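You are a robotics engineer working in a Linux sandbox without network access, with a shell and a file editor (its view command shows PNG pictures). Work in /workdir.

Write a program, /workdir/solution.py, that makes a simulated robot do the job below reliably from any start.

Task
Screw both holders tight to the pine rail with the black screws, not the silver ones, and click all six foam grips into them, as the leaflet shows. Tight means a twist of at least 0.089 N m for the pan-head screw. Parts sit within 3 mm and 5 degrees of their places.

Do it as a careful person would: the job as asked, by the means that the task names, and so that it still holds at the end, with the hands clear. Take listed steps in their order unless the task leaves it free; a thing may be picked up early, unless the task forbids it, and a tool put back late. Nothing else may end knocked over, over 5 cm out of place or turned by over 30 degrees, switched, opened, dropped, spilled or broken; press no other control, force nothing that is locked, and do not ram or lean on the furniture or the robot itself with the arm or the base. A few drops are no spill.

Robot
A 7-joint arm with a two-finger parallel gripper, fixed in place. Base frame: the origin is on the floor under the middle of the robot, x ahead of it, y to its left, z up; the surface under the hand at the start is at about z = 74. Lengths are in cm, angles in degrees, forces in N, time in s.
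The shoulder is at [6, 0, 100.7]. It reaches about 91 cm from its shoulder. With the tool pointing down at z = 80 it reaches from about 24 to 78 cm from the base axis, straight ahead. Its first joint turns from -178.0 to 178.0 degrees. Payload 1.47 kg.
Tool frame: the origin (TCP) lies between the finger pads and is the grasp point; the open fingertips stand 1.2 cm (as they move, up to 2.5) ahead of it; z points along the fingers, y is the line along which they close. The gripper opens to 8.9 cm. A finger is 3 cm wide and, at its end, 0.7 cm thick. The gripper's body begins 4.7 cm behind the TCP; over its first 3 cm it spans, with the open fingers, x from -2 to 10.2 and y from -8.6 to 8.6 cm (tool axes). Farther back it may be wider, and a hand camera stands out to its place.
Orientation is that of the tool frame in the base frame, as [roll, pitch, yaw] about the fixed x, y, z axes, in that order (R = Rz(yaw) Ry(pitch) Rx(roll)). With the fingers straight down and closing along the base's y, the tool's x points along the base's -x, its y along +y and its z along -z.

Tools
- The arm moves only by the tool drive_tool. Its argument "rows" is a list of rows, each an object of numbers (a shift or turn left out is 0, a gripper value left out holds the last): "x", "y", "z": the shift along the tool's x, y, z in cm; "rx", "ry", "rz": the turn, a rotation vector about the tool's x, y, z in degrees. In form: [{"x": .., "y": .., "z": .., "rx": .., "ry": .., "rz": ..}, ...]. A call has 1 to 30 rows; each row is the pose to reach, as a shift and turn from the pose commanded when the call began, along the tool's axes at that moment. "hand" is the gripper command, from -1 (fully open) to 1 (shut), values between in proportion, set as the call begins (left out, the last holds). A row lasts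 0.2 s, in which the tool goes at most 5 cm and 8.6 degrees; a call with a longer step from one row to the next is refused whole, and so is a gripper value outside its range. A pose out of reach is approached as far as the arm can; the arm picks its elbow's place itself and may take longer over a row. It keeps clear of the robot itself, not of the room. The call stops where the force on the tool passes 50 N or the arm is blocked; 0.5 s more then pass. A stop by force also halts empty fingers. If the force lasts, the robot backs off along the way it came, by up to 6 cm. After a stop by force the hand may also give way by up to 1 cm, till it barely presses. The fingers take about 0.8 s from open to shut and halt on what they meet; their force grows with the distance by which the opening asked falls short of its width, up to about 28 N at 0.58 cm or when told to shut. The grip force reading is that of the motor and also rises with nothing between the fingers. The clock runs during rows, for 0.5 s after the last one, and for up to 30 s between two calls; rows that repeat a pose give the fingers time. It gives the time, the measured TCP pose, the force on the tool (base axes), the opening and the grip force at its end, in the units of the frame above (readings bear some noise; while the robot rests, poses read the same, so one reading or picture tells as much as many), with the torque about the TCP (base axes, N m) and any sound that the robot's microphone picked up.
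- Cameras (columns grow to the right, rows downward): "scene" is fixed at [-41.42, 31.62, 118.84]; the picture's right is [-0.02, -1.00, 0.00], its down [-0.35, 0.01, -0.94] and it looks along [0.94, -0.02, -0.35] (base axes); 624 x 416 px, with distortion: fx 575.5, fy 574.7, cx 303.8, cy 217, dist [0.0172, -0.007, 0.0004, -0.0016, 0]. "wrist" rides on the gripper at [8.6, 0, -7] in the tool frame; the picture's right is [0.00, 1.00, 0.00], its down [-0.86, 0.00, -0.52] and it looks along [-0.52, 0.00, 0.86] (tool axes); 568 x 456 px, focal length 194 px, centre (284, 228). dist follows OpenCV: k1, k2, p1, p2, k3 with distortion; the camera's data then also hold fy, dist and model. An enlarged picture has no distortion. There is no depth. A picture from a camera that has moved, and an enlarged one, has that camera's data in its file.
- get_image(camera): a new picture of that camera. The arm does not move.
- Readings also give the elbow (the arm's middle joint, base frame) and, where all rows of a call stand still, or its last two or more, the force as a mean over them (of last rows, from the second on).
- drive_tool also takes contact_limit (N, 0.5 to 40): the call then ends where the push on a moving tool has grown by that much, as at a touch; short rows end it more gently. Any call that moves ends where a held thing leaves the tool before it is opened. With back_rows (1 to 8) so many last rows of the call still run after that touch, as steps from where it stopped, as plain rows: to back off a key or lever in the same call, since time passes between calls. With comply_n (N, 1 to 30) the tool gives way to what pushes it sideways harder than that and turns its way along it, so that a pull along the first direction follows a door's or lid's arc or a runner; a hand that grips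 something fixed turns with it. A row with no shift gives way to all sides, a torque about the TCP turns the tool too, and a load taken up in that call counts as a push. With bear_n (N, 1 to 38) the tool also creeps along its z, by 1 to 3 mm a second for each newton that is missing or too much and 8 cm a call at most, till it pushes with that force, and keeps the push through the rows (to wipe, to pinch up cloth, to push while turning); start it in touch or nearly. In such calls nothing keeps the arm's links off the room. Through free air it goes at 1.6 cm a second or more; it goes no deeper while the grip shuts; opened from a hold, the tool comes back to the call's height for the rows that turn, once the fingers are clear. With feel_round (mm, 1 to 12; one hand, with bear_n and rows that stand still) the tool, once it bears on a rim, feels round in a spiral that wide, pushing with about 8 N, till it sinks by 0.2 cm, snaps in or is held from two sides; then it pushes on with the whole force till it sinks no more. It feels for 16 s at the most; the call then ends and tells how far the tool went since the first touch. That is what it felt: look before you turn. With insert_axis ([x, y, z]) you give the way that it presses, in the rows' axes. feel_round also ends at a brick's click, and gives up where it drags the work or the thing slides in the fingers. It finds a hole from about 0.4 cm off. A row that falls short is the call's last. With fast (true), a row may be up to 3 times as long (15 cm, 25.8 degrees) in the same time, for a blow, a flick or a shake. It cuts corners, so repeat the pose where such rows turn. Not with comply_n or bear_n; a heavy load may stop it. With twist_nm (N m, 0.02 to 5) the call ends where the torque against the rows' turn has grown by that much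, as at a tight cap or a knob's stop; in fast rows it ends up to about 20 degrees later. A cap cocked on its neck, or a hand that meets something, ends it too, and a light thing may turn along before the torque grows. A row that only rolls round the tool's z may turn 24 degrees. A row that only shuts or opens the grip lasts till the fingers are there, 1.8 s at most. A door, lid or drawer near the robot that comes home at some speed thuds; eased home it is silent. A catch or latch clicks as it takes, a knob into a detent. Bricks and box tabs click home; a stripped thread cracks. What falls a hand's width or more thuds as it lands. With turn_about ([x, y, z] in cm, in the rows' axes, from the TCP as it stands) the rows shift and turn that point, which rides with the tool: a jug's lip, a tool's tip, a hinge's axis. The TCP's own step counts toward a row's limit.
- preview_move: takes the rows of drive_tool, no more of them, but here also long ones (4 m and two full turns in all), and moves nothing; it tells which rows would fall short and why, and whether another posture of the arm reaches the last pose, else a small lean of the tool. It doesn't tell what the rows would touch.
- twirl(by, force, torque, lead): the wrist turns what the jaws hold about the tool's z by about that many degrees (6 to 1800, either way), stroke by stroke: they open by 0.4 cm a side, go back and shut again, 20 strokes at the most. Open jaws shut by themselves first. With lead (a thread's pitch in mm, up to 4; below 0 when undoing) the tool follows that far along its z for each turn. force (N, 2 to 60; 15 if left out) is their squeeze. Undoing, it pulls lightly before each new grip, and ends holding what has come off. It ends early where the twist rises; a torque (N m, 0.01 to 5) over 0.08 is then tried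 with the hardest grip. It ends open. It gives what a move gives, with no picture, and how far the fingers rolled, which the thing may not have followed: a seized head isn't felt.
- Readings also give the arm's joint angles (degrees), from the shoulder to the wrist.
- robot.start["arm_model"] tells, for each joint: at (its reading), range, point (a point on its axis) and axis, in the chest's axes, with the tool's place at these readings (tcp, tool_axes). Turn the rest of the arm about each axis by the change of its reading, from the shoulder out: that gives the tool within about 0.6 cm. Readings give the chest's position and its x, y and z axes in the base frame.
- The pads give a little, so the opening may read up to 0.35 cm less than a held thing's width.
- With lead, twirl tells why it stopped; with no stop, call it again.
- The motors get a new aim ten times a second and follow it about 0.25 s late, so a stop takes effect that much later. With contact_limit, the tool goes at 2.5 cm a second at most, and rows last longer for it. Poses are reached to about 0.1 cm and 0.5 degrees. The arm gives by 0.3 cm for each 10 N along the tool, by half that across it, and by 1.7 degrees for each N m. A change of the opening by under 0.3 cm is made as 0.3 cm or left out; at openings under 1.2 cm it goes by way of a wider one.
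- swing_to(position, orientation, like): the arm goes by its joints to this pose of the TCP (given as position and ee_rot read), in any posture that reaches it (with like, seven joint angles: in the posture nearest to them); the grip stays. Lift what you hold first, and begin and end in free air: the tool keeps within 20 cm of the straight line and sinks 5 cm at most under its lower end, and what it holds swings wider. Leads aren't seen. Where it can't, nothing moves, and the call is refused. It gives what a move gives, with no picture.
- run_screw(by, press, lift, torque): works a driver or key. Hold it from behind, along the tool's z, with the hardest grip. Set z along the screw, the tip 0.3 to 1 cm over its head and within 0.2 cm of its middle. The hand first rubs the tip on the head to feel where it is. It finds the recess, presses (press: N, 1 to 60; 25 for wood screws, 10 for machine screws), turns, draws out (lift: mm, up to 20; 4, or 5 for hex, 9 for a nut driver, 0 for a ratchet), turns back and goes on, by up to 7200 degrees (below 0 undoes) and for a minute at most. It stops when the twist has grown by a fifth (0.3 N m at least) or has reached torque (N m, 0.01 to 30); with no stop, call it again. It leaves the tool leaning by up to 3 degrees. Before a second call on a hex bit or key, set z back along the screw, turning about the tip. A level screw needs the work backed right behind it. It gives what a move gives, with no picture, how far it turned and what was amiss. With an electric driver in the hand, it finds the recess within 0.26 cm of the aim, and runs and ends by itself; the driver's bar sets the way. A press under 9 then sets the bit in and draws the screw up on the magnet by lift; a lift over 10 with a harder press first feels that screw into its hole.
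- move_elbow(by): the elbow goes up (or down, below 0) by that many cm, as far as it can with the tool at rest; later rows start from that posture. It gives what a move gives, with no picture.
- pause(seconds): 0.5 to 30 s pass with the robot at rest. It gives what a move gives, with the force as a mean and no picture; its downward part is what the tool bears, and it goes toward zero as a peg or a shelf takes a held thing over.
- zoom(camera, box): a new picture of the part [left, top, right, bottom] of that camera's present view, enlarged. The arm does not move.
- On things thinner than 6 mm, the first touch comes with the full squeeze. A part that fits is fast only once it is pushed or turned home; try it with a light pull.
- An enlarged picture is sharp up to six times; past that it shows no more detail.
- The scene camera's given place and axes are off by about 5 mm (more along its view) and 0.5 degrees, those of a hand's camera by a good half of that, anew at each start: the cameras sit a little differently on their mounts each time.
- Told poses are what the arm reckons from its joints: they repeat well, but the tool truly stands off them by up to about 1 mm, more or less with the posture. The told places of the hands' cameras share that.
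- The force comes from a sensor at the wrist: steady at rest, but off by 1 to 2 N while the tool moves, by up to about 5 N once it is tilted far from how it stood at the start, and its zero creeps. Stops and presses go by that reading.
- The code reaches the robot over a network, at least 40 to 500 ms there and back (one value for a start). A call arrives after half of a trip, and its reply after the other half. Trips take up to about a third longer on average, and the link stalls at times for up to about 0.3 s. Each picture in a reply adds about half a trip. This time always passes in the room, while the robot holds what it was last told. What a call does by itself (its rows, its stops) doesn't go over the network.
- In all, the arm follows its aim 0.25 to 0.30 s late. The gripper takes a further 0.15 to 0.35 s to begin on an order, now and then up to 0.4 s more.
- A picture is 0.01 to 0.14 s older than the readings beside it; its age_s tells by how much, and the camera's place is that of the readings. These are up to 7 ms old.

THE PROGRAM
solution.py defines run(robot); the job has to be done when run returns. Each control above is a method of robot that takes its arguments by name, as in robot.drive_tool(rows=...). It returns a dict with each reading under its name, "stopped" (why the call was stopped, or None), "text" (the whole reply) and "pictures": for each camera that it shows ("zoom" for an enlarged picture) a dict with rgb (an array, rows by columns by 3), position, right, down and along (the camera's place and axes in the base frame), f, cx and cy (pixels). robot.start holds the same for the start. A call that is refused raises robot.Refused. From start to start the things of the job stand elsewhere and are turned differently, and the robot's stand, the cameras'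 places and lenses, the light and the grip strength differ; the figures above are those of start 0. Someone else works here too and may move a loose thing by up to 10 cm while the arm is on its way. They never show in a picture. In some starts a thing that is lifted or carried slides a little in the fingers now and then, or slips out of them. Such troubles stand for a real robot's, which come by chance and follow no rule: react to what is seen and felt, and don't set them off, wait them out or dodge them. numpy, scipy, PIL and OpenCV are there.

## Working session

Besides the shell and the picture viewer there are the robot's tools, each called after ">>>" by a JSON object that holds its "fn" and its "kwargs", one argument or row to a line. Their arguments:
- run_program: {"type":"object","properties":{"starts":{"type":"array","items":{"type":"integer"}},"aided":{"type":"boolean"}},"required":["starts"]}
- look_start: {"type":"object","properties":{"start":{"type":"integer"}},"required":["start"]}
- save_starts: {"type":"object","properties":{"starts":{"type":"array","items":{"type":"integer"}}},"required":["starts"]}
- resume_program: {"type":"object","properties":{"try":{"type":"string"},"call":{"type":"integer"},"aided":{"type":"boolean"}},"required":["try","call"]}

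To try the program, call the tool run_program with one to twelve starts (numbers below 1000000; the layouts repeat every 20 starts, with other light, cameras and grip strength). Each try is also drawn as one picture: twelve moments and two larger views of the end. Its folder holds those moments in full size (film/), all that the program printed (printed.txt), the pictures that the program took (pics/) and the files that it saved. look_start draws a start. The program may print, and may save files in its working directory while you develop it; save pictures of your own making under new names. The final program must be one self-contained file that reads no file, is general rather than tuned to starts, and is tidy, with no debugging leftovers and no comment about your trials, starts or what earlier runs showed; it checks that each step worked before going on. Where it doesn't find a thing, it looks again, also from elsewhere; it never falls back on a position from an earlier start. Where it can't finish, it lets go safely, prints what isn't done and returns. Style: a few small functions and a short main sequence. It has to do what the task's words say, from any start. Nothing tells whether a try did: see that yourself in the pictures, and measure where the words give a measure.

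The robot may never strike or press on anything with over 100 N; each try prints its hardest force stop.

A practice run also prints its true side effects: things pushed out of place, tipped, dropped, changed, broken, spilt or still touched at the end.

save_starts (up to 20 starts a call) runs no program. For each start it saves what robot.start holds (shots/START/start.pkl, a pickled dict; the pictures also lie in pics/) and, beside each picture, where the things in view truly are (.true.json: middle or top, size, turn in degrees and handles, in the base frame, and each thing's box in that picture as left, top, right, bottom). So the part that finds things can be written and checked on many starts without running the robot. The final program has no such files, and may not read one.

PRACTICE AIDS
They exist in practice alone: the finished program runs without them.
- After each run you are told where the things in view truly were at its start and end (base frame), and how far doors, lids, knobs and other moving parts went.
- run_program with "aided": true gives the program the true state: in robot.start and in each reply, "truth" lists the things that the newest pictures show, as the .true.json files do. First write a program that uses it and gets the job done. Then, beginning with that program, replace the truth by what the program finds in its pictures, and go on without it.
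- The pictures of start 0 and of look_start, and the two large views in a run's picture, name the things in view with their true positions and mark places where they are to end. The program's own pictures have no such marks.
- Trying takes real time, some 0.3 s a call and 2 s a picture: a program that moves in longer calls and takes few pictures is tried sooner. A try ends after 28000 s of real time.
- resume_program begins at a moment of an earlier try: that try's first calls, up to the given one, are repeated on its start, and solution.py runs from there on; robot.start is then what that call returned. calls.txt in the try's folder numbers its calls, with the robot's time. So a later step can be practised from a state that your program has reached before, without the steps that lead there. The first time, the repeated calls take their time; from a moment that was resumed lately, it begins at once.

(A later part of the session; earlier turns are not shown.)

```bash
cd /workdir && cat src/i_job.py
```

```text
# ---------------------------------------------------------------- the job

TIGHT = 0.089  # N m


def look_over(bench):
    """Find the rail and the loose things; where one is missing, look again from elsewhere."""
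    if not bench.arm.mount.any():
        bench.find_rail()
    for aside in (0, 4, -4):
        bench.survey(aside)
        if len(bench.loose + bench.fitted) == Driver.count + Holder.count + Foam.count + Screw.count:
            return


def clear_jig(bench):
    """Fetch the screws that lie too close to the rail to be reached once the holders are on."""
    for part in bench.loose:
        if isinstance(part, Screw) and (abs(origin(inverse(bench.rail) @ part.pose)) < (31, 9, 9)).all():
            bench.inspect(part)
            take(bench, part)
            lay_out(bench, part.pose)


def count_as_fitted(bench, part):
    bench.loose.remove(part)
    bench.fitted.append(part)


def on_holder(bench, number, x, height):
    """An upright pose on the left (0) or right (1) holder, `x` to the right of its middle."""
    pose = bench.fitted[number].pose
    return pose @ SQUARE[int(axis(pose, X) @ axis(bench.rail, X) < 0)] @ shift((x, 0, height))


def sight_holder(bench, number, place):
    """The rail has play in its jig: see where a holder is now, and return where a place on it has gone."""
    holder = bench.fitted[number]
    before = holder.pose
    if not bench.fit(holder, [bench.arm.look(origin(place), 7)], [before], holder.seated, 0.5):
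        raise Trouble('a holder is not where it was seated')
    return holder.pose @ inverse(before) @ place


def feel_home(bench, place, hover, slack, stride):
    """Lower the held part into its place; while it rests on the rim, try again on a spiral round it."""
    arm = bench.arm
    for count in range(16):
        aim = shift(stride * np.sqrt(count) * heading(137.5 * count)) @ place @ bench.grasp
        arm.move(raised(aim, hover), step=0.5, rest=1)
        check_grip(bench)
        above = lower(arm, aim, 2.5, 0.2)
        DEBUG('home', count, origin(inverse(place) @ arm.pose @ inverse(bench.grasp))[:2], above)
        if above < slack:
            return check_grip(bench)
        arm.move(raised(aim, hover), step=0.5)
    raise Trouble(f'the {bench.held.name} does not sink into its place')


def set_in_recess(bench, recess):
    """Put the held holder into a recess, aiming by the pilot hole on the camera's side."""
    arm = bench.arm
    place = carry(bench, handy(bench, [recess @ half for half in SQUARE[:2]]), (0, -3.6, 1.3))
    look_in_hand(bench, 0.7)
    hole = max((place @ shift(x * X) for x in HOLE_AT), key=lambda hole: origin(hole) @ axis(arm.pose, X))
    off, match = slide_outline(arm.look(origin(hole), 2.5), PILOT_HOLE, hole, 0.6, 1)
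    DEBUG('slide', bench, PILOT_HOLE, hole, off, match)
    place = shift(off * (match > 0.6)) @ place
    arm.move(raised(place @ bench.grasp, 1.3), step=1)
    feel_home(bench, place, 0.8, 0.12, 0.03)
    release(bench)
    return place


def seat_holder(bench, number):
    recess = bench.rail @ shift((HOLDER_AT[number], 0, SEAT))
    holder = nearest(bench, Holder, recess)
    upright = bench.inspect(holder)
    for _ in range(5):
        take(bench, holder)
        if not upright:
            lay_out(bench, recess)
            upright = bench.inspect(holder)
            continue
        place = set_in_recess(bench, recess)
        if not bench.fit(holder, bench.two_views(holder), [place], holder.set_down, 1):
            break
        corners = apply(inverse(place) @ holder.pose, HOLDER[0]) - HOLDER[0]
        DEBUG('seated', corners[::2, 2], origin(inverse(recess) @ holder.pose))
        if abs(corners).max() < 0.45 and np.ptp(corners[:, 2]) < 0.2 and corners[:, 2].mean() < 0.16:
            holder.pose, holder.shape = level([*holder.pose[:2, 3], recess[2, 3]], holder.yaw()), SUNK_HOLDER
            return count_as_fitted(bench, holder)
    raise Trouble('a holder does not lie flat in its recess')


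def facing_holder(bench, point, x, twists):
    """Upright poses at the end `x` of a holder, the fingers pointing at it or, by a twist, away from the robot."""
    away = yaw_of(axis(bench.rail, Y)) - yaw_of(axis(bench.grasp, Z))
    return [level(point, away + np.sign(x) * (90 - twist)) for twist in twists]


def start_screw(bench, number, x):
    """Stand a screw in its hole."""
    head = on_holder(bench, number, x, SCREW_TIP)
    take_for_fitting(bench, Screw, head)
    screw = bench.held
    place = carry(bench, facing_holder(bench, origin(head), x, range(0, 61, 6)), (0, -7.5, 1.3))
    look_in_hand(bench)
    place = sight_holder(bench, number, place)
    bench.arm.move(raised(place @ bench.grasp, 1.3), step=1)
    feel_home(bench, place, 0.9, 0.3, 0.06)
    release(bench)
    count_as_fitted(bench, screw)


def find_tip(bench):
    """See where the tip of the held screwdriver is, and take that as a tilt in the fingers."""
    arm, driver = bench.arm, bench.held
    driver.pose = arm.pose @ inverse(bench.grasp)
    off, match = slide_outline(arm.look(origin(driver.pose), 3), BIT, driver.pose, 1.3, -1)
    DEBUG('slide', bench, BIT, driver.pose, off, match)
    if match < 0.4:
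        raise Trouble('the tip of the screwdriver is not in sight')
    lever = origin(driver.pose) - origin(arm.pose)
    tilt = turn(np.degrees(np.cross(lever, off) / (lever @ lever)))
    bench.grasp = inverse(shift(origin(driver.pose) + off) @ tilt @ shift(-origin(driver.pose)) @ driver.pose) @ arm.pose


def bring_driver(bench, number, x):
    """Bring the screwdriver over a standing screw, sighting its tip against the holder; return its pose in the head."""
    arm = bench.arm
    if not bench.held:
        driver = nearest(bench, Driver, bench.stand)
        bench.inspect(driver)
        bench.stand = level([*driver.pose[:2, 3], bench.stand[2, 3]], driver.yaw())
        take(bench, driver)
    places = facing_holder(bench, origin(on_holder(bench, number, x, SCREW_TIP)), x, (70, 80, 60, 90, 50))
    sighting = (-4 * np.sign(x), -4.5, 5)
    place = carry(bench, places, sighting)
    look_in_hand(bench)
    arm.move(shift(axis(bench.rail, sighting)) @ place @ bench.grasp, rest=1)
    find_tip(bench)
    arm.move(shift(axis(bench.rail, (0, -4.5, 3))) @ place @ bench.grasp, raised(place @ bench.grasp, 1.4), step=1.5, rest=1)
    place = sight_holder(bench, number, place)
    off, match = slide_outline(arm.look(origin(place), 2), SCREW_HEAD, place, 0.3, 0)
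    DEBUG('slide', bench, SCREW_HEAD, place, off, match)
    return shift(off * (match > 0.25)) @ place


def press(arm, free, sound, force, depth):
    """Press down harder and harder, giving way sideways, till a sound is heard or the force or the depth is reached."""
    lowest = arm.pose[2, 3] - depth
    for _ in range(16):
        push = arm.force - free
        DEBUG('pressing', _, arm.pose[2, 3] - lowest - depth, push, arm.torque)
        if sound in arm.heard or push[2] > force or arm.pose[2, 3] < lowest:
            break
        arm.move(shift([*(0.015 * push[:2]), -0.3]) @ arm.pose, step=0.11, rest=8)


def ease(bench, height, force, torque):
    """Slide the screwdriver's tip up or down to a height, giving way to whatever adds to the wrist's force and torque."""
    arm = bench.arm
    for count in range(40):
        tip, push = arm.pose @ inverse(bench.grasp), arm.force - force
        twist = (arm.torque - torque - np.cross(origin(tip) - origin(arm.pose), push) / 100)[2]
        way = height - tip[2, 3]
        drag = -np.sign(way) * push[2]
        DEBUG('ease', way, push, twist)
        if abs(way) < 0.2:
            return
        free = drag < -2 or drag < 1.5 and abs(twist) < 0.1
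        step = np.clip(way, -0.5, 0.3) if free else 0.12 * np.sign(way * (3 - drag))
        back = np.clip(6 * twist, -2, 2) + (-1) ** count * (drag > 1.5)
        arm.move(shift([*np.clip(0.05 * push[:2], -0.15, 0.15), step]) @ tip @ turn(back * Z) @ bench.grasp, rest=3)
        check_grip(bench)
    raise Trouble('the bit sticks')


def drive_screw(bench, number, x):
    """Drive a screw till the clutch clicks, with its head down on the holder."""
    arm = bench.arm
    for _ in range(3):
        place = bring_driver(bench, number, x)
        aim = place @ bench.grasp
        for _ in range(4):
            arm.move(raised(aim, 1), rest=3)
            force, torque, arm.heard = arm.force, arm.torque, ''
            above = lower(arm, aim, 2, 0.4)
            DEBUG('touch', above, origin(inverse(place) @ arm.pose @ inverse(bench.grasp)))
            if gap(arm.pose @ inverse(bench.grasp), raised(place, above)) < 0.13:
                break
        press(arm, force, 'click', 20, 2 + above)
        DEBUG('press', arm.pose[2, 3] - aim[2, 3], arm.force - force, arm.torque[2] - torque[2])
        tight = 'click' in arm.heard and arm.pose[2, 3] < aim[2, 3] - 0.85 and arm.torque[2] - torque[2] > TIGHT
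        ease(bench, place[2, 3], force, torque)
        arm.move(raised(arm.pose, 2), step=1)
        if tight:
            return
        DEBUG('!! not tight')
    raise Trouble('a screw is not tight')


def stands(bench):
    """Where the screwdriver may go back: where it stood or, if its block has been moved, at a hole seen near there."""
    yield bench.stand
    top, views = raised(bench.stand, BLOCK_TOP), []
    for side in (6, -6):
        bench.travel(*(bench.stand @ bench.grasp @ shift((0, side * part, -back)) for part in (1, 0.3) for back in (19, 23, 15)))
        views.append(bench.arm.look(origin(top), 15))
    for socket, _ in search(views, (top, 12, 12), Socket, [])[:6]:
        x, _, z = apply(inverse(bench.leaflet), origin(socket.pose))
        if abs(x) > 22 or z > 2:
            yield raised(socket.pose, -BLOCK_TOP)


def find_socket(bench):
    """Bring the screwdriver beside the socket of its block, and return the pose in which it is to stand there."""
    for stand in stands(bench):
        goals = [raised(stand @ bench.grasp @ shift((0, side, -3)), 7.5) for side in (2, -2)]
        if any(map(bench.space().allows, goals)):
            bench.travel(*goals)
            off, match = slide_outline(bench.arm.look(apply(stand, BLOCK_TOP * Z), 2.5), SOCKET, stand, 1, 1)
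            DEBUG('socket', off, match)
            if match > 0.52:
                return shift(off) @ stand
    raise Trouble('the block of the screwdriver is not in sight')


def put_driver_back(bench):
    arm = bench.arm
    if bench.held:
        bench.stand = find_socket(bench)
        look_in_hand(bench)
        arm.move(raised(bench.stand @ bench.grasp, 8), step=1, rest=3)
        force, torque = arm.force, arm.torque
        feel_home(bench, raised(bench.stand, 5.2), 1.8, 0.55, 0.25)
        ease(bench, bench.stand[2, 3] + 0.5, force, torque)
        lower(arm, bench.stand @ bench.grasp, 4, 0.2)
        release(bench, 2)


def drop_foam(bench, number, x):
    """Set a foam grip's foot into its pocket, well in the middle, and let it slide down."""
    entry = on_holder(bench, number, x, HOLDER_TOP + 0.8)
    take_for_fitting(bench, Foam, entry)
    foam = bench.held
    entry = sight_holder(bench, number, carry(bench, handy(bench, [entry @ half for half in SQUARE[:2]]), 2.5 * Z))
    feel_home(bench, entry, 1.8, 0.6, 0.1)
    bench.arm.centre(entry @ bench.grasp)
    DEBUG('entry', origin(inverse(entry) @ bench.arm.pose @ inverse(bench.grasp)), bench.arm.width, bench.arm.squeeze)
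    bench.arm.grip(bench.span - foam.squash / 2)
    DEBUG('eased', bench.arm.width, bench.arm.squeeze)
    release(bench)
    foam.pose = on_holder(bench, number, x, SLOT_FLOOR + 2.1)
    count_as_fitted(bench, foam)


def click_foam(bench, number, x):
    """Press a foam grip home with the shut fingers."""
    arm, top = bench.arm, on_holder(bench, number, x, SLOT_FLOOR + 4.2)
    arm.grip(0)
    over = bench.travel(*(top @ hand_at(4 * Z, yaw, 0, 2.5 * Z) for yaw in (90, -90)))
    arm.move(raised(over, -3), step=1, rest=3)
    free, arm.heard = arm.force, ''
    above = lower(arm, raised(over, -4), 4)
    DEBUG('top', above)
    press(arm, free, 'snap', 36, 1 + above)
    arm.move(over, step=1, rest=1)
    DEBUG('foam', bench, raised(top, -2.1))
    if 'snap' not in arm.heard.split('pop')[-1]:
        raise Trouble('a foam grip has not clicked')


def empty_hand(bench):
    """Feel whether the fingers still hold something, and if so put it down."""
    arm, part = bench.arm, bench.held
    if part and grip_part(arm, part, bench.span) > 0.15 and arm.squeeze > 1.5:
        put_driver_back(bench) if isinstance(part, Driver) else lay_out(bench, arm.pose)
    bench.held = None


def withdraw(bench):
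    """Put down what the fingers still hold, on the bench if nowhere else, and take the hand away."""
    with contextlib.suppress(Trouble):
        empty_hand(bench)
    if bench.held:
        bench.back_out()
        lay_out(bench, bench.arm.pose)
    if bench.rail is not None:
        bench.travel(bench.rail @ HOME)


def attempt(bench, step, *details):
    """Do a step; after trouble, empty the hand, see where everything lies now and try again."""
    for tries in range(12):
        try:
            if tries:
                bench.back_out()
            if tries and step not in (look_over, withdraw):
                empty_hand(bench)
                look_over(bench)
            step(bench, *details)
            return True
        except (Trouble, bench.arm.robot.Refused) as trouble:
            print(f'Trouble: {trouble}.')
    return False


def run(robot):
    bench = Bench(Arm(robot))
    holes, slots = (list(itertools.product((0, 1), places)) for places in (HOLE_AT, SLOT_AT))
    steps = [(look_over,), (clear_jig,), (seat_holder, 0), (seat_holder, 1)]
    steps += [(step, *hole) for step in (start_screw, drive_screw) for hole in holes] + [(put_driver_back,)]
    steps += [(step, *slot) for slot in slots for step in (drop_foam, click_foam)]
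    while steps and attempt(bench, *steps[0]):
        DEBUG('stage', bench, steps[0][0].__name__, *steps[0][1:])
        steps.pop(0)
    attempt(bench, withdraw)
    for step, *details in steps:
        print('Not done:', step.__name__.replace('_', ' '), *details)
```

```bash
cd /workdir && ls runs | tail -20; grep -n -E "Trouble|!!|stage|socket" runs/062_start35/log.txt | cut -c1-150 | head -70
```

```text
055_start15
055_start16
055_start2
056_start15
057_start15
058_start16
059_start15
060_start15
061_start15
062_start23
062_start24
062_start26
062_start28
062_start29
062_start32
062_start35
062_start36
063_start29
064_start29
065_start29
15:Trouble: the holder has shifted in the fingers.
178:  socket [ 0.02 -0.08  0.  ] 0.66
230:Trouble: the bit sticks.
231:  socket [-0.18 -0.54  0.  ] 0.61
283:Trouble: the bit sticks.
284:  socket [-0.02 -0.26  0.  ] 0.63
302:Trouble: the screwdriver does not sink into its place.
303:  socket [0.16 0.14 0.  ] 0.63
321:Trouble: the screwdriver does not sink into its place.
322:  socket [0.02 0.02 0.  ] 0.61
340:Trouble: the screwdriver does not sink into its place.
341:  socket [ 0.02 -0.02  0.  ] 0.69
359:Trouble: the screwdriver does not sink into its place.
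360:  socket [ 0.02 -0.02  0.  ] 0.64
412:Trouble: the bit sticks.
413:  socket [ 0.   -0.18  0.  ] 0.66
542:Trouble: the foam grip is not in the fingers as it should be.
```

```bash
cd /workdir && grep -n -E "Trouble|!!|stage|socket" runs/062_start32/log.txt | cut -c1-150 | head -70; cat dev/dbg.py | head -120; cat tmp/quiet.py; cat dev/mk.sh
```

```text
26:Trouble: the holder has shifted in the fingers.
72:Trouble: stopped in row 12: the held thing left the tool; the commanded pose is now the measured one.
125:Trouble: the screwdriver has shifted in the fingers.
126:  socket [0.   0.04 0.  ] 0.69
128:Trouble: the screwdriver has shifted in the fingers.
129:  socket [-0.04 -0.02  0.  ] 0.7
147:Trouble: the screwdriver does not sink into its place.
148:  socket [0.02 0.   0.  ] 0.74
166:Trouble: the screwdriver does not sink into its place.
167:  socket [0. 0. 0.] 0.72
185:Trouble: the screwdriver does not sink into its place.
186:  socket [0.02 0.02 0.  ] 0.72
241:Trouble: the bit sticks.
242:  socket [0.02 0.08 0.  ] 0.71
297:Trouble: the bit sticks.
298:  socket [0.24 0.24 0.  ] 0.76
358:  !! not tight
428:  socket [-0.02 -0.06  0.  ] 0.64
446:Trouble: the screwdriver does not sink into its place.
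447:  socket [ 0.1  -0.02  0.  ] 0.64
465:Trouble: the screwdriver does not sink into its place.
466:  socket [0.02 0.06 0.  ] 0.71
484:Trouble: the screwdriver does not sink into its place.
485:  socket [0.02 0.02 0.  ] 0.67
540:Trouble: the bit sticks.
541:  socket [0.24 0.22 0.  ] 0.71
662:Trouble: stopped in row 9: the held thing left the tool; the commanded pose is now the measured one.


import pickle, time, os
np.set_printoptions(precision=2, suppress=True, linewidth=170)
TRACE = open('trace.txt', 'w', buffering=1)
class Spy:
    seen = {}
    def __init__(s, robot): s.r, s.start, s.Refused, s.calls, s.truth, s.t = robot, robot.start, robot.Refused, 0, robot.start.get('truth', []), 0
    def __getattr__(s, name):
        def call(**k):
            s.calls += 1
            rep = getattr(s.r, name)(**k)
            if rep.get('pictures'): s.truth = rep.get('truth', []); s.seen = dict(s.seen); s.seen[s.calls] = s.truth; s.seen = {k: v for k, v in s.seen.items() if k > s.calls - 45}
            s.t = rep.get('time_s', s.t)
            if 'position' in rep: TRACE.write(f"{s.calls} {name[:5]} {s.t} n{len(k.get('rows', []))} h{k.get('hand', '')!s:.5} c{k.get('contact_limit', '')} p{rep['position']} F{rep['force']} w{rep['gripper_width']} f{rep['finger_force']} {(rep.get('stopped') or '')[:50]}\n")
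            for l in rep.get('text', '').split('\n'):
                if l.startswith('heard') and 'heard' not in QUIET: print('   ', s.calls, l)
            if rep.get('stopped') and not (k.get('contact_limit') and 'push' in rep['stopped'] + 'push' and 'left' not in rep['stopped']): print('   ', s.calls, 'STOPPED', rep['stopped'][:150])
            return rep
        return call
_init, _note = Arm.__init__, Arm.note
def _i(s, robot): _init(s, robot if isinstance(robot, Spy) else Spy(robot))
def _n(s, reply):
    s.rep = reply
    return _note(s, reply)
Arm.__init__, Arm.note = _i, _n
_look = Arm.look
def _l(s, *a):
    s.last = _look(s, *a)
    return s.last
Arm.look = _l
def brief(s, tag=''):
    r = s.rep
    print(tag, r['time_s'], origin(s.pose), 'F', s.force, 'T', r['wrist_torque'], 'w', r['gripper_width'], r['finger_force'], 'q', np.round(r['joint angles']).astype(int))
Arm.brief = brief
def keep(name, view):
    pickle.dump(dict(picture=view.picture, tool=view.tool, width=view.width, eye=view.eye, axes=view.axes), open(name + '.pkl', 'wb'))
    return view
def truth(a, name=None):
    t = a.robot.get_image(camera='wrist').get('truth', [])
    return [x for x in t if name is None or name in x['name']]
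def scene_zoom(a, point, k=6):
    v = View(a.robot.get_image(camera='scene')['pictures']['scene'], np.zeros(6), a.pose, a.width)
    size = np.array([624, 416]); h = size / k / 2
    m = np.clip(v.pixels(np.array(point)), h, size - h)
    a.robot.zoom(camera='scene', box=np.r_[m - h, m + h].round().astype(int).tolist())
def overlay(name, view, *items):
    im = np.ascontiguousarray((255 * (view.rgb / 255.) ** .6).astype(np.uint8))
    for k, (shape, pose) in enumerate(items):
        for p in np.round(outline(view, shape, pose, np.ones(im.shape[:2], np.uint8))[1]).astype(int):
            cv2.circle(im, tuple(p.tolist()), 1, [(255, 0, 0), (0, 255, 0), (0, 128, 255)][k % 3], -1)
    cv2.imwrite(name + '.jpg', im[..., ::-1])
TRUE = dict(Holder=('three-s', 3), Foam=('foam', 0), Screw=('pan-head', -.79), Driver=('electric cross screwdriver', 15.3), Leaflet=('leaflet', 0))
def true_error(bench, part, pose):
    name, z = TRUE[type(part).__name__]
    c = apply(pose, z * Z)
    ts = [t for t in bench.arm.robot.truth if t['name'].startswith(name) and 'yaw' in t]
    if not ts: return ''
    t = min(ts, key=lambda t: norm(t['centre'] - c))
    return f"err {axis(inverse(bench.rail), c - t['centre'])} tilt {t['tilt']}"
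def state(bench):
    d = {k: v for k, v in vars(bench).items() if k not in ('arm', 'loose', 'fitted', 'held')}
    st = {k: bench.arm.robot.start[k] for k in ('arm_model', 'chest position')}
    return dict(d=d, st=st, mount=bench.arm.mount, held=bench.loose.index(bench.held) if bench.held in bench.loose else None,
                **{k: [(type(p).__name__, vars(p)) for p in getattr(bench, k)] for k in ('loose', 'fitted')})
def restore(robot, file):
    s = pickle.load(open(file, 'rb')); s = s[3 if len(s) > 3 else 1] if isinstance(s, tuple) else s
    st = dict(robot.drive_tool(rows=[{}])); st.update(s['st']); st['pictures'] = robot.get_image(camera='wrist')['pictures']
    robot.start = st
    b = Bench(Arm(robot)); b.arm.mount = s['mount']; vars(b).update(s['d'])
    for k in ('loose', 'fitted'):
        for n, v in s[k]:
            p = globals()[n](v['pose']); vars(p).update(v); getattr(b, k).append(p)
    b.held = None if s['held'] is None else b.loose[s['held']]
    return b
def DEBUG(tag, *a):
    if tag == 'travel':
        arm, goal, q = a
        if abs(arm.joints - q).max() > 50 or gap(arm.pose, goal) > .4: print('  travel off', arm.robot.calls, round(gap(arm.pose, goal), 2), arm.joints.round(), q.round())
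    elif tag == 'survey':
        b, found, views = a
        if b.stand is not None or 1: pickle.dump(([(v.picture, v.tool, v.width) for v in views], state(b), b.arm.robot.seen), open(f'survey{b.arm.robot.calls:04d}.pkl', 'wb')); b.arm.robot.seen = {}
        print('survey', b.arm.robot.calls, *[k.name[:6] + ' ' + ' '.join('%d,%d' % tuple(origin(inverse(b.rail) @ p.pose)[:2].round()) for p in v) + ';' for k, v in found.items()])
    elif tag == 'fit':
        b, part, pose, share, views = a
        n = b.arm.robot.calls
        for k, v in enumerate(views):
            overlay(f'fit{n:04d}_{k}', v, (part.shape, part.pose), (part.shape, pose))
            if KEEP: keep(f'fit{n:04d}_{k}', v)
        if KEEP: pickle.dump((type(part).__name__, part.pose, pose, state(b)), open(f'pose{n:04d}.pkl', 'wb'))
        d = inverse(part.pose) @ pose
        if 'fit' not in QUIET or share < .5: print('  fit', n, part.name[:6], len(views) if b.held is not part else 'H', round(share, 2), origin(d), turn_of(d).round(), true_error(b, part, pose))
    elif tag == 'stage':
        b = a[0]
        print('STAGE', *a[1:], 'call', b.arm.robot.calls, 'time', b.arm.robot.t, 'cpu', round(time.process_time()))
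        pickle.dump(state(b), open(f'stage{b.arm.robot.calls}.pkl', 'wb'))
    elif tag == 'tip':
        b, place = a
        p = b.arm.pose @ inverse(b.grasp)
        overlay(f'tip{b.arm.robot.calls:04d}', keep(f'tip{b.arm.robot.calls:04d}', b.arm.look(origin(p) + Z, 3)), (BIT, p), (SCREW, place))
    elif tag == 'slide':
        b, shape, pose, off, match = a
        n = b.arm.robot.calls; name = ('tip' if shape is BIT else 'head' if shape is SCREW_HEAD else 'hole') + f'{n:04d}'
        overlay(name, b.arm.last, (shape, pose), (shape, shift(off) @ pose))
        if KEEP: keep(name, b.arm.last); pickle.dump(pose, open('p' + name + '.pkl', 'wb'))
        if 'slide' not in QUIET or match < .33 or norm(off) > .25: print(' ', name, off[:2], round(match, 2))
    elif tag == 'foam':
        b, place = a
        overlay(f'foam{b.arm.robot.calls:04d}', b.arm.look(origin(place) + 2 * Z, 4), (FOAM, place))
        print('  foam', true_error(b, Foam(place), place))
    elif tag not in QUIET: print(' ', tag, *[np.round(x, 2) if isinstance(x, (float, np.floating)) else x for x in a])
QUIET = ['hole']
KEEP = True
SCORES = []
def tr(b, *names):
    T = truth(b.arm)
    for t in T:
        if any(t['name'].startswith(n) for n in names) and 'centre' in t: print('   T', t['name'][:8], apply(inverse(b.rail), t['centre']), t.get('yaw'), t.get('tilt'))
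import builtins, io
_log = open('log.txt', 'w', buffering=1); _seen = []
def print(*a, **k):
    builtins.print(*a, **k, file=_log)
    t = ' '.join(map(str, a))
    if any(w in t for w in ('Trouble', 'Not done', 'STOPPED', 'thud', 'crack', 'Done', '!!')) and t[:8] + str(len(t) * (t[0] != 'N')) not in _seen[-1:]:
        builtins.print(t[:110]); _seen.append(t[:8] + str(len(t) * (t[0] != 'N')))
#!/bin/bash
cd /workdir && cat src/*.py dev/dbg.py tmp/quiet.py $1 > solution.py && cd tmp && python -c "
import sys; sys.path.insert(0,'/workdir'); import solution"
```

```bash
cd /workdir && sed -n '108,150p' runs/062_start32/log.txt | cut -c1-150; echo ......; sed -n '186,215p' runs/062_start32/log.txt | cut -c1-150
```

```text
  pressing 1 -0.17 [ 0.24 -1.09  5.52] [-0.15  0.05  0.01]
  pressing 2 -0.39 [ 0.37 -1.27  7.79] [-0.1   0.    0.03]
  pressing 3 -0.63 [ 0.36 -1.06  7.63] [-0.15  0.03  0.02]
  pressing 4 -0.94 [-0.09 -1.29  8.07] [-0.11  0.01  0.04]
  pressing 5 -1.22 [ 0.12 -1.05  7.68] [-0.1   0.01  0.02]
    470 heard: click
  pressing 6 -1.24 [-0.08 -1.05 11.08] [-0.19  0.01  0.35]
  press -1.3 [-0.08 -1.05 11.08] 0.36
  ease 1.29 [-0.08 -1.05 11.08] 0.37
  ease 1.33 [0.69 0.62 6.34] 0.01
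  ease 1.33 [0.31 1.33 1.27] -0.03
  ease 1.0 [ 0.4  -0.34  0.08] 0.04
  ease 0.67 [ 0.19 -0.13  0.33] 0.05
  ease 0.42 [-0.04 -0.39  0.13] 0.03
  ease 0.07 [ 0.13 -0.32  0.  ] 0.03
STAGE drive_screw 0 -9.3 call 477 time 710.7 cpu 23
  fit 480 screwd H 0.33 [-0.12  0.84 -0.65] [ 2.  0. -0.] err [-0.02 -0.16  0.34] tilt 9
Trouble: the screwdriver has shifted in the fingers.
  socket [0.   0.04 0.  ] 0.69
  fit 486 screwd H 0.34 [-0.03  0.05 -0.5 ] [1. 0. 0.] err [-0.06 -0.42  0.55] tilt 8
Trouble: the screwdriver has shifted in the fingers.
  socket [-0.04 -0.02  0.  ] 0.7
  fit 491 screwd H 0.49 [-0.12  0.68 -0.66] [ 2.  0. -0.] err [-0.14 -0.18  0.26] tilt 8
  home 0 [-0.02  0.05] 1.49
  home 1 [-0.35 -0.06] 1.5
  home 2 [ 0.34 -0.04] 1.48
  home 3 [-0.22  0.49] 1.49
  home 4 [-0.2  -0.41] 1.48
  home 5 [0.54 0.27] 1.48
  home 6 [-0.65  0.19] 1.48
  home 7 [ 0.29 -0.56] 1.48
  home 8 [0.26 0.77] 1.5
  home 9 [-0.51 -0.39] 1.5
  home 10 [ 0.82 -0.11] 1.49
  home 11 [-0.58  0.7 ] 1.49
  home 12 [-0.06 -0.81] 1.49
  home 13 [0.71 0.64] 1.5
  home 14 [-0.92  0.  ] 1.5
  home 15 [ 0.83 -0.56] 1.49
Trouble: the screwdriver does not sink into its place.
  socket [0.02 0.   0.  ] 0.74
  fit 546 screwd H 0.67 [-0.08  0.36 -0.3 ] [0. 0. 0.] err [-0.08  0.04  0.  ] tilt 7
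  home 0 [ 0.13 -0.05] 1.19
......
  socket [0.02 0.02 0.  ] 0.72
  fit 654 screwd H 0.75 [ 0.01  0.19 -0.02] [ 1. -0. -0.] err [-0.04  0.08  0.03] tilt 5
  home 0 [ 0.02 -0.01] 1.23
  home 1 [-0.22 -0.07] 1.25
  home 2 [ 0.26 -0.05] 1.24
  home 3 [-0.2   0.37] 1.24
  home 4 [-0.16 -0.47] 1.22
  home 5 [0.64 0.21] 1.24
  home 6 [-0.44  0.22] 1.22
  home 7 [ 0.21 -0.63] 1.01
  home 8 [0.08 0.71] 1.24
  home 9 [-0.49 -0.33] 1.22
  home 10 [ 0.78 -0.17] 1.24
  home 11 [-0.55  0.54] 1.23
  home 12 [-0.13 -0.87] -0.19
  ease -4.51 [-0.04 -0.26 -0.28] 0.04
  ease -4.04 [-0.15 -0.31  0.15] 0.0
  ease -3.55 [-0.21 -0.05 -0.13] 0.04
  ease -3.04 [0.32 0.37 1.69] -0.0
  ease -2.93 [0.35 0.62 3.  ] -0.01
  ease -2.9 [0.15 0.25 2.94] -0.0
  ease -2.84 [0.03 0.27 3.38] -0.0
  ease -2.82 [ 0.64 -0.08  1.47] 0.05
  ease -2.59 [-0.17  0.19  5.61] 0.02
  ease -2.54 [0.75 0.46 3.79] -0.02
  ease -2.56 [ 0.5   0.43 -0.65] 0.01
  ease -2.42 [-0.63  0.39  4.85] -0.0
  ease -2.34 [ 0.4  -0.97  3.83] -0.01
  ease -2.35 [ 0.74 -1.04 -0.36] 0.05
  ease -2.33 [-0.94 -0.1   5.64] 0.03
```

```bash
cd /workdir && grep -n -E "fit .*screwd|tip|STAGE" runs/062_start35/log.txt | cut -c1-150 | head -50; sed -n '176,200p' runs/062_start35/log.txt | cut -c1-150
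```

```text
8:STAGE look_over call 73 time 92.0 cpu 7
9:STAGE clear_jig call 73 time 92.0 cpu 7
37:STAGE seat_holder 0 call 189 time 272.7 cpu 11
47:STAGE seat_holder 1 call 218 time 317.3 cpu 12
58:STAGE start_screw 0 -9.3 call 263 time 406.4 cpu 13
65:STAGE start_screw 0 9.3 call 290 time 455.7 cpu 14
72:STAGE start_screw 1 -9.3 call 311 time 496.4 cpu 14
83:STAGE start_screw 1 9.3 call 358 time 585.1 cpu 16
84:  fit 367 screwd 2 0.53 [0.08 0.07 0.01] [0. 0. 1.] err [-0.11 -0.1  -0.06] tilt 0
85:  fit 367 screwd 2 0.72 [-0.09  0.09  0.16] [0. 0. 0.] err [-0.12 -0.1   0.1 ] tilt 0
87:  fit 370 screwd 1 0.4 [-0.01  0.   -0.  ] [ 0.  0. -0.] err [-0.13 -0.1   0.1 ] tilt 0
89:  fit 377 screwd H 0.84 [-0.51 -0.07 -0.24] [-0.  2. -0.] err [ 0.03 -0.04 -0.11] tilt 0
90:  tip0379 [0.54 0.16] 0.71
110:STAGE drive_screw 0 -9.3 call 400 time 669.0 cpu 16
111:  fit 404 screwd H 0.59 [-0.23  0.16 -0.03] [0. 0. 0.] err [ 0.08 -0.07 -0.09] tilt 0
112:  tip0406 [0.   0.02] 0.73
133:STAGE drive_screw 0 9.3 call 426 time 723.5 cpu 17
134:  fit 428 screwd H 0.81 [-0.13  0.05  0.02] [ 0.  1. -0.] err [ 0.02 -0.   -0.13] tilt 1
135:  tip0430 [0.06 0.  ] 0.69
155:STAGE drive_screw 1 -9.3 call 449 time 764.7 cpu 17
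156:  fit 451 screwd H 0.81 [ 0.18  0.04 -0.04] [ 0. -1. -0.] err [-0.03  0.05 -0.2 ] tilt 1
157:  tip0453 [-0.1 -0.2] 0.69
177:STAGE drive_screw 1 9.3 call 472 time 806.9 cpu 17
179:  fit 477 screwd H 0.86 [-0.68 -0.01  0.15] [0. 2. 0.] err [-0.05 -0.06 -0.08] tilt 1
232:  fit 553 screwd H 0.9 [-0.15  0.05 -0.54] [ 0.  0. -0.] err [-0.1  -0.08 -0.03] tilt 3
285:  fit 629 screwd H 0.9 [ 0.01 -0.04  0.03] [-0. -0. -0.] err [-0.06 -0.11 -0.09] tilt 2
304:  fit 683 screwd H 0.91 [-0.12  0.02 -0.02] [-0.  0. -0.] err [-0.09 -0.04 -0.07] tilt 2
323:  fit 737 screwd H 0.88 [ 0.58 -0.06 -0.69] [-0. -2.  0.] err [-0.09 -0.15 -0.05] tilt 5
342:  fit 791 screwd H 0.88 [ 0.05  0.02 -0.04] [-0. -0. -0.] err [-0.07 -0.12 -0.05] tilt 4
361:  fit 845 screwd H 0.83 [ 0.75 -0.04 -0.58] [-0. -2.  0.] err [ 0.   -0.04 -0.07] tilt 5
414:  fit 921 screwd H 0.81 [ 0.26  0.02 -0.33] [ 0. -1. -0.] err [-0.15 -0.12 -0.11] tilt 3
433:STAGE put_driver_back call 974 time 1548.6 cpu 22
447:STAGE drop_foam 0 -5.2 call 1019 time 1638.6 cpu 24
454:STAGE click_foam 0 -5.2 call 1028 time 1658.4 cpu 24
464:STAGE drop_foam 0 0.0 call 1056 time 1713.9 cpu 25
470:STAGE click_foam 0 0.0 call 1066 time 1734.6 cpu 25
485:STAGE drop_foam 0 5.2 call 1119 time 1837.2 cpu 28
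492:STAGE click_foam 0 5.2 call 1128 time 1857.4 cpu 28
506:STAGE drop_foam 1 -5.2 call 1175 time 1949.6 cpu 30
514:STAGE click_foam 1 -5.2 call 1187 time 1974.8 cpu 30
528:STAGE drop_foam 1 0.0 call 1239 time 2067.6 cpu 32
535:STAGE click_foam 1 0.0 call 1250 time 2089.8 cpu 32
566:STAGE drop_foam 1 5.2 call 1367 time 2283.0 cpu 40
574:STAGE click_foam 1 5.2 call 1379 time 2308.7 cpu 40
  ease 0.12 [-0.21 -0.28 -0.22] -0.01
STAGE drive_screw 1 9.3 call 472 time 806.9 cpu 17
  socket [ 0.02 -0.08  0.  ] 0.66
  fit 477 screwd H 0.86 [-0.68 -0.01  0.15] [0. 2. 0.] err [-0.05 -0.06 -0.08] tilt 1
  home 0 [-0.05  0.01] 1.18
  home 1 [-0.28  0.18] 1.08
  home 2 [ 0.2  -0.21] 1.17
  home 3 [0.07 0.5 ] 1.16
  home 4 [-0.43 -0.23] 0.66
  home 5 [ 0.46 -0.06] 1.18
  home 6 [-0.35  0.49] 1.18
  home 7 [ 0.1 -0.6] 1.18
  home 8 [0.44 0.49] 1.19
  home 9 [-0.78 -0.15] -0.19
  ease -4.51 [ 1.15 -0.16 -0.1 ] 0.03
  ease -4.02 [ 0.47 -0.13 -0.02] -0.0
  ease -3.48 [ 0.07  0.19 -0.42] 0.05
  ease -2.97 [-0.47  0.23 -0.03] 0.06
  ease -2.6 [ 0.57 -0.52  2.53] 0.05
  ease -2.49 [ 0.14 -0.55  3.83] 0.03
  ease -2.46 [ 0.63 -0.51  1.31] 0.01
  ease -2.18 [-0.18 -0.75  4.94] 0.07
  ease -2.13 [ 0.81 -0.65  3.93] 0.04
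  ease -2.22 [-0.18  0.28 -0.47] 0.05
  ease -2.18 [-0.54 -0.5   4.94] 0.02
```

```bash
cd /workdir && cat src/b_shapes.py src/f_kinds.py
```

```text
# ---------------------------------------------------------------- shapes, as lists of convex pieces

# The rail's frame: x along it to the right, y away from the robot, z up from the bench top.
BENCH_HEIGHT, RAIL_TOP, SEAT = 74.0, 3.8, 3.5
HOLDER_AT, HOLE_AT, SLOT_AT = (-11.5, 11.5), (-9.3, 9.3), (-5.2, 0.0, 5.2)
HOLES = [np.array([holder + hole, 0, SEAT]) for holder in HOLDER_AT for hole in HOLE_AT]
JIG = [box((-26.2, 26.2), (-6.5, 6.5), (0, .6))] + [box((s * 19, s * 26.2), (-6.5, 6.5), (0, 1.7)) for s in (-1, 1)]
RAIL = [box((-24, 24), (-4.45, 4.45), (0, RAIL_TOP))]
# What stands round the jig: the bench top, the carton, the screw block, the wall and the next workplace.
BENCH_TOP = box((-58, 52), (-27, 38), (-10, -.3))
STATION = [box((-42.2, -31.7), (-22, -14), (0, 1.6)), box((26.8, 40.2), (-16.9, -13.1), (0, 2.2)),
           box((52.8, 70), (-90, 90), (-10, 90)), box((-99, -59), (-24, 3), (0, 5))]
# Where things may stand before the bench has been looked over.
UNSEEN = [box((-58, 52), (-27, 38), (0, 6.5)), box((-58, 52), (12, 38), (0, 27)), box((27.5, 52), (-27, 38), (0, 23))]
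# Where the hand goes to look at the rail's holes: point, yaw, lean, and the holes' numbers.
SIGHTINGS = [((0, -8, 24), 90, 15, (0, 1, 2, 3)), ((-14, 0, 13), 180, 0, (0,)), ((4.5, 0, 11), 180, 0, (1, 2)),
             ((-3, 0, 14), 180, -20, (1, 2)), ((6, -2, 12), 165, 35, (1, 2)), ((-6, -2, 12), 15, 35, (1, 2)),
             ((-4.5, 0, 11), 0, 0, (1, 2)), ((3, 0, 14), 0, -20, (1, 2)), ((13, 0, 13), 0, 0, (3,))]
HOME, NEXT_LEAFLET = hand_at((0, -12, 26), 90, 15), shift((-51, 20, 0))
# A leaflet's origin is the middle of its lower edge; its sheet leans back along y.
SHEET, SHEET_LEAN = [box((-21, 21), (0, 29.7), (-5, 0))], turn(62 * X)
# A holder's origin is under its middle.
HOLDER_TOP, TAB, SLOT_FLOOR = 6.0, 0.4, 1.7
HOLDER = [box((-10.4, 10.4), (-1.7, 1.7), (0, TAB)), box((-7.45, 7.45), (-1.7, 1.7), (0, SLOT_FLOOR))] + [
    box((side * a, side * b), (-1.7, 1.7), (0, HOLDER_TOP))
    for side in (-1, 1) for a, b in ((1.15, 4.05), (6.35, 7.45))]
SUNK_HOLDER = [np.maximum(piece, (-99, -99, RAIL_TOP - SEAT)) for piece in HOLDER]
# A foam grip's origin is its middle; z points to the notch, y runs along the notch.
FOAM = [prism([(side * x, z) for side in (-1, 1) for x, z in ((1.15, -2.1), (1.3, -1.95), (1.3, 2.1))], (-1.4, 1.4))]
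# A screw's origin is the middle of its head; z points away from the tip.
SCREW_TIP = 1.78
SCREW = [lathe((.45, -.19), (.45, .1), (.36, .2)), lathe((.235, -.19), (.235, -1.66), (.16, -SCREW_TIP))]
PILOT_HOLE, SCREW_HEAD = [lathe((.278, 0))], [lathe((.29, .2)), lathe((.365, .2))]
# The driver's origin is the tip of its bit; z points up the handle.
HANDLE = [np.array([16.6 * Z + corner * ((1.55, 1.55, 4.9) + 0.5 * way / norm(way))
                    for corner in box(*[(-1, 1)] * 3) for way in box(*[(0, 1)] * 3)[1:]])]
BIT = [lathe((.05, .06), (.25, .7), (.29, 1.1), (.29, 1.5))]
DRIVER = HANDLE + BIT + [lathe((.33, 1.5), (.33, 8.6)), lathe((.8, 8.6), (3.2, 9.7), (3.2, 10.7))]
# Its block, in the frame of the driver as it stands in the block's socket.
DRIVER_REST, BLOCK_TOP = 0.6, 6.4
TOOL_BLOCK, SOCKET = [box((-5.25, 5.25), (-3.5, 3.5), (-DRIVER_REST, BLOCK_TOP))], [lathe((.56, BLOCK_TOP))]


def fingertip(width):
    """How far the fingertips stand ahead of the TCP at an opening."""
    return np.interp(width, (0, 2.8, 4, 6, 7.5, 8.87), (2.5, 2.52, 2.44, 2.12, 1.72, 1.2))


def hand_shape(width):
    inner, tip = width / 2, fingertip(width)
    pieces = [prism(((-2.2, -4.7), (2.2, -4.7), (3.7, -15), (-3.7, -15)), (-5.1, 5.1))]
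    for side in (-1, 1):
        plate = ((-1.5, tip - 3.8), (1.5, tip - 3.8), (1.5, tip - .2), (1.3, tip), (-1.3, tip), (-1.5, tip - .2))
        knuckle = box((-.7, .7), (inner * .77 + 5.3,), (tip - 6.2, tip - 7.2))
        pieces += [piece * (1, side, 1) for piece in (
            prism(plate, (inner, inner + .7)),
            box((-.75, .75), (inner + .7, inner + 1.4), (tip - 3.8, tip - .8)),
            box((-1.3, 1.3), (inner + .2, inner + 1.7), (tip - 3.8, tip - 7)),
            np.vstack([knuckle, box((-.8, .8), (inner + 1.5,), (tip - 3.9, tip - 7.2))]))]
    return pieces


# The camera and the socket on the other side of the hand, which the camera does not see.
HAND_BACK = [prism(((7.6, -8), (9.6, -6.5), (10.9, -8.7), (3.7, -15)), (-1.6, 1.6)),
             box((-5.6, -3), (-1.7, 1.7), (-12, -8.2))]


def cloud(shape):
    """Points on the edges and diagonals of a shape's pieces."""
    pairs = np.array([pair for piece in shape for pair in itertools.combinations(piece[::len(piece) // 14 + 1], 2)])
    return np.vstack(shape + [pairs[:, 0] * part + pairs[:, 1] * (1 - part) for part in (.25, .5, .75)])


# ---------------------------------------------------------------- the things of the job

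# How a thing shows from above: low in `tone` by `contrast` at all `heights`, within a stencil of `frames` at one of the `yaws`.
Looks = namedtuple('Looks', 'tone contrast heights step frames yaws match')
# Where the fingers may close on a thing, along which axis, how wide it is there, and how awkward that is.
Hold = namedtuple('Hold', 'point across width cost')
SQUARE = [turn(angle * Z) for angle in (0, 180, 90, 270)]


class Thing:
    """A thing, where it was last seen.

    `rests` are its poses on a level surface, in a frame under its middle, the usual one first. `loose`, `lying` and
    `gripped` tell how far its pose may be off (see fit_outline) when seen from afar, from close by and in the fingers.
    """
    rests, middle, tone = [np.eye(4)], np.zeros(3), staticmethod(View.woodiness)
    depth, hover, squash = 1.5, 3.5, 0.0
    leans, twists, slides = (0, 15, -15, 30, -30, 42, -38, 52, 60), (0, -15, 15, -30, 30), (0, -1.1, 1.1)
    yaws, tilts = (0, 180), (25 * X, -25 * X, 25 * Y, -25 * Y)

    def __init__(self, pose):
        self.pose = pose

    def yaw(self):
        return yaw_of(axis(self.pose @ inverse(self.rests[0]), X))

    def guesses(self, floor, tilts=(0 * X,)):
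        """How it may lie on a surface at this height; with `tilts`, propped up on an edge."""
        point = [*apply(self.pose, self.middle)[:2], floor]
        return [raised(level(point, self.yaw() + yaw), norm(tilt) / 60) @ turn(tilt) @ rest
                for yaw, tilt, rest in itertools.product(self.yaws, tilts, self.rests)]

    def has_its_colour(self, views):
        return True

    def orient(self, views):
        """Settle what the outline leaves open; False if the views do not tell."""
        return True

    def fit(self, views, guess, slack, reach, others):
        return fit_outline(views, self.shape, guess, np.array(slack), reach, self.tone, others)

    def grasps(self, floor):
        """Ways to take it where it lies and lay it down as usual: their cost, the tool's pose, the width and the opening."""
        for hold, side in itertools.product(self.holds, (-90, 90)):
            point, across = apply(self.pose, hold.point), axis(self.pose, hold.across)
            for lean, twist, slide in itertools.product(self.leans, self.twists, self.slides):
                pose = hand_at(point, yaw_of(across) + side + twist, lean, (slide, 0, self.depth))
                lift = max(floor + 0.4 - apply(pose, [(-1.2, 0, 2.2), (1.2, 0, 2.2)])[:, 2].min(), 0)
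                slant = 1 + min((self.rests[0] @ quarter @ inverse(self.pose) @ pose)[2, 2] for quarter in SQUARE)
                cost = hold.cost + abs(lean) / 20 + abs(twist) / 8 + abs(slide) / 2 + lift
                if abs(across[2]) < 0.7 and lift < 2.3 - self.depth and slant < 0.55:
                    for play in (1.6, 0.7):
                        yield cost - play, raised(pose, lift), hold.width, hold.width + play + abs(twist) / 20


class Leaflet(Thing):
    name, count, shape, rests = 'leaflet', 1, SHEET, [SHEET_LEAN]
    looks = Looks(View.paper_edges, 0.25, (0,), 0.4, ((21, 0.5, 1), (22, 0.6, 0)), range(-90, 90), 0.5)


class Driver(Thing):
    name, count, shape, rests = 'screwdriver', 1, DRIVER, [shift(DRIVER_REST * Z)]
    looks = Looks(View.dullness, 0.4, (12.6, 22.4), 0.25, ((2.2, 2.2, 1), (3, 3, -0.5)), range(-42, 43, 6), 0.25)
    middle, radius, hover, tone = 16 * Z, 9, 7, staticmethod(View.dullness)
    loose, lying, gripped = (1, 1, .01, .3, .3, 8), (.01, .01, 0, 0, 0, 0), (.5, .02, .5, .3, 3, 0)
    on_its_side = shift((-13, 0, 2.6)) @ turn(90 * Y)

    def guesses(self, floor, tilts=()):
        return [self.pose]

    def fit(self, views, guess, slack, reach, others):
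        about = shift(self.middle)
        pose, share = fit_outline(views, [HANDLE[0] - self.middle], guess @ about, np.array(slack), reach, self.tone)
        return pose @ inverse(about), share

    def grasps(self, floor):
        for quarter, lean in itertools.product(SQUARE, (-46, -52)):
            pose = self.pose @ quarter @ hand_at(17.5 * Z, 0, lean, (0, 0, 0.7))
            yield abs(wrap(yaw_of(axis(pose, Z)) - yaw_of(origin(pose)))) / 10 - lean / 10, pose, 4.1, 6.2


class Socket(Thing):
    looks = Looks(View.specks, 0.35, (0,), 0.1, ((0.4, 0.4, 1), (0.7, 0.7, 0), (2, 2, -1)), (0,), 0.1)


class Holder(Thing):
    name, count, shape, radius = 'holder', 2, HOLDER, 12
    rests, tilts = [np.eye(4), shift((0, 1.5, 1.7)) @ turn(90 * X)], (20 * X, -20 * X, 12 * Y, -12 * Y)
    looks = Looks(View.woodiness, 0.6, (0.2,), 0.3, ((10.3, 1.6, 1), (10.6, 1.9, 0), (11.6, 2.9, -0.6)), range(0, 180, 2), 0.4)
    loose, lying, gripped = (1, 1, .01, .1, .1, 4), (.5, .5, 0, 0, 0, 2), (.5, .01, .02, .1, .3, .3)
    set_down, seated = (.3, .3, .3, 2, 2, 1), (.15, .15, 0, 0, 0, .1)
    holds = [Hold((x, 0, 4.6), *way) for way in ((Y, 3.4, 0), (X, 2.9, 5)) for x in (-2.6, 2.6)]
    twists, slides = (0,), (0,)


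class Foam(Thing):
    name, count, shape, radius = 'foam grip', 6, FOAM, 3.6
    rests = [shift(1.3 * Z) @ turn(90 * Y), shift(1.4 * Z) @ turn(90 * Y) @ turn(90 * Z), shift(2.1 * Z)]
    yaws = (0, 45, 90, 135, 180)
    looks = Looks(View.woodiness, 0.45, (0.3, 2.4), 0.2, ((2, 1.3, 1), (2.3, 1.6, 0), (3, 2.3, -0.7)), range(0, 180, 6), 0.35)
    loose, lying, gripped = (1, 1, .05, .5, .5, 15), (.5, .5, .02, 0, 0, 8), (.15, .05, .3, .5, 3, .5)
    holds, squash = [Hold((0, 0, 0), *way) for way in ((Y, 2.8, 0), (X, 2.6, 0), (Z, 4.2, 1.5))], 0.8
    # The grasp from behind that leaves its foot free, with the width held and the opening.
    fitting = inverse(rests[0]) @ hand_at((0.9, 0, 0.1), 180, 62, (-1.5, 0, 2.5)), 2.8, 4.2

    def orient(self, views):
        poses = [self.pose @ quarter @ turn(half * X) for quarter in SQUARE[::2] for half in (0, 180)]
        DEBUG('notch', np.array([notch_match(views, pose) for pose in poses]))
        best = max(poses, key=lambda pose: notch_match(views, pose))
        if notch_match(views, best) > 0.25:
            self.pose = best
        return self.pose is best


class Screw(Thing):
    name, count, shape, radius = 'screw', 4, SCREW, 2.2
    rests, tilts = [shift((0.6, 0, 0.47)) @ turn(81 * Y), shift(0.2 * Z) @ turn(180 * Y)], (-21 * Y, 31 * Y)
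    looks = Looks(View.specks, 0.35, (0.35,), 0.125, ((0.9, 0.25, 1), (1.3, 0.6, 0), (1.8, 0.9, -1)), range(0, 180, 15), 0.25)
    middle, depth, hover = -0.6 * Z, 2.13, 1.6
    loose, lying, gripped = (.5, .5, .05, .5, .5, 20), (.5, .5, .01, 0, 0, 15), (.02, .03, .25, 3, 1.5, 0)
    holds = [Hold((0, 0, 0), Y, 0.9, 0), Hold((0, 0, -1.1), Y, 0.6, 4), Hold((0, 0, -0.8), Z, 2, 3)]
    fitting = inverse(rests[0]) @ hand_at(origin(rests[0]), 180, 62, (-1.13, 0, 2.13)), 0.9, 2.4

    def has_its_colour(self, views):
        """Whether its shank is black, and not silver."""
        shank = apply(self.pose, [np.linspace(0 * Z, -1.5 * Z)])
        return any(np.median(sample(view.grey(), view.pixels(shank))) < 0.4 * np.percentile(view.grey(), 90) for view in views)

    def orient(self, views):
        shank = axis(self.pose, Z)
        self.pose = level(origin(self.pose), yaw_of(shank)) @ turn(np.degrees(np.arccos(np.clip(shank[2], -1, 1))) * Y)
        return True


def search(views, area, kind, known):
    """What the views seem to show of this kind on an area (its pose and half sizes), with how well it matches."""
    looks = kind.looks
    points = np.float32(grid(*area, looks.step))
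    total = count = np.zeros(points.shape[:2])
    for view in views:
        shown, tone = view.clear(known), looks.tone(view)
        layers = [view.pixels(points + height * Z) for height in looks.heights]
        seen = np.min([sample(shown, pixels) for pixels in layers], 0)
        tones = np.max([sample(tone, pixels) for pixels in layers], 0)
        if seen.any():
            total = total + seen * np.clip((np.percentile(tones[seen > 0], 65) - tones) / looks.contrast, 0, 1)
            count = count + seen
    plan = np.float32(total / np.maximum(count, 1))
    scores = np.array([cv2.filter2D(plan, -1, stencil(yaw, looks.step, looks.frames), borderType=cv2.BORDER_CONSTANT)
                       for yaw in looks.yaws])
    best, found = scores.max(0), []
    while best.max() > looks.match:
        row, column = np.unravel_index(best.argmax(), best.shape)
        spot = level(points[row, column], yaw_of(axis(area[0], X)) + looks.yaws[scores[:, row, column].argmax()])
        found.append((kind(spot @ kind.rests[0]), best.max()))
        length, width, _ = looks.frames[0]
        best[(abs(apply(inverse(spot), points)[..., :2]) < (length + width + .6, 1.5 * width + .6)).all(2)] = 0
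    return found
```

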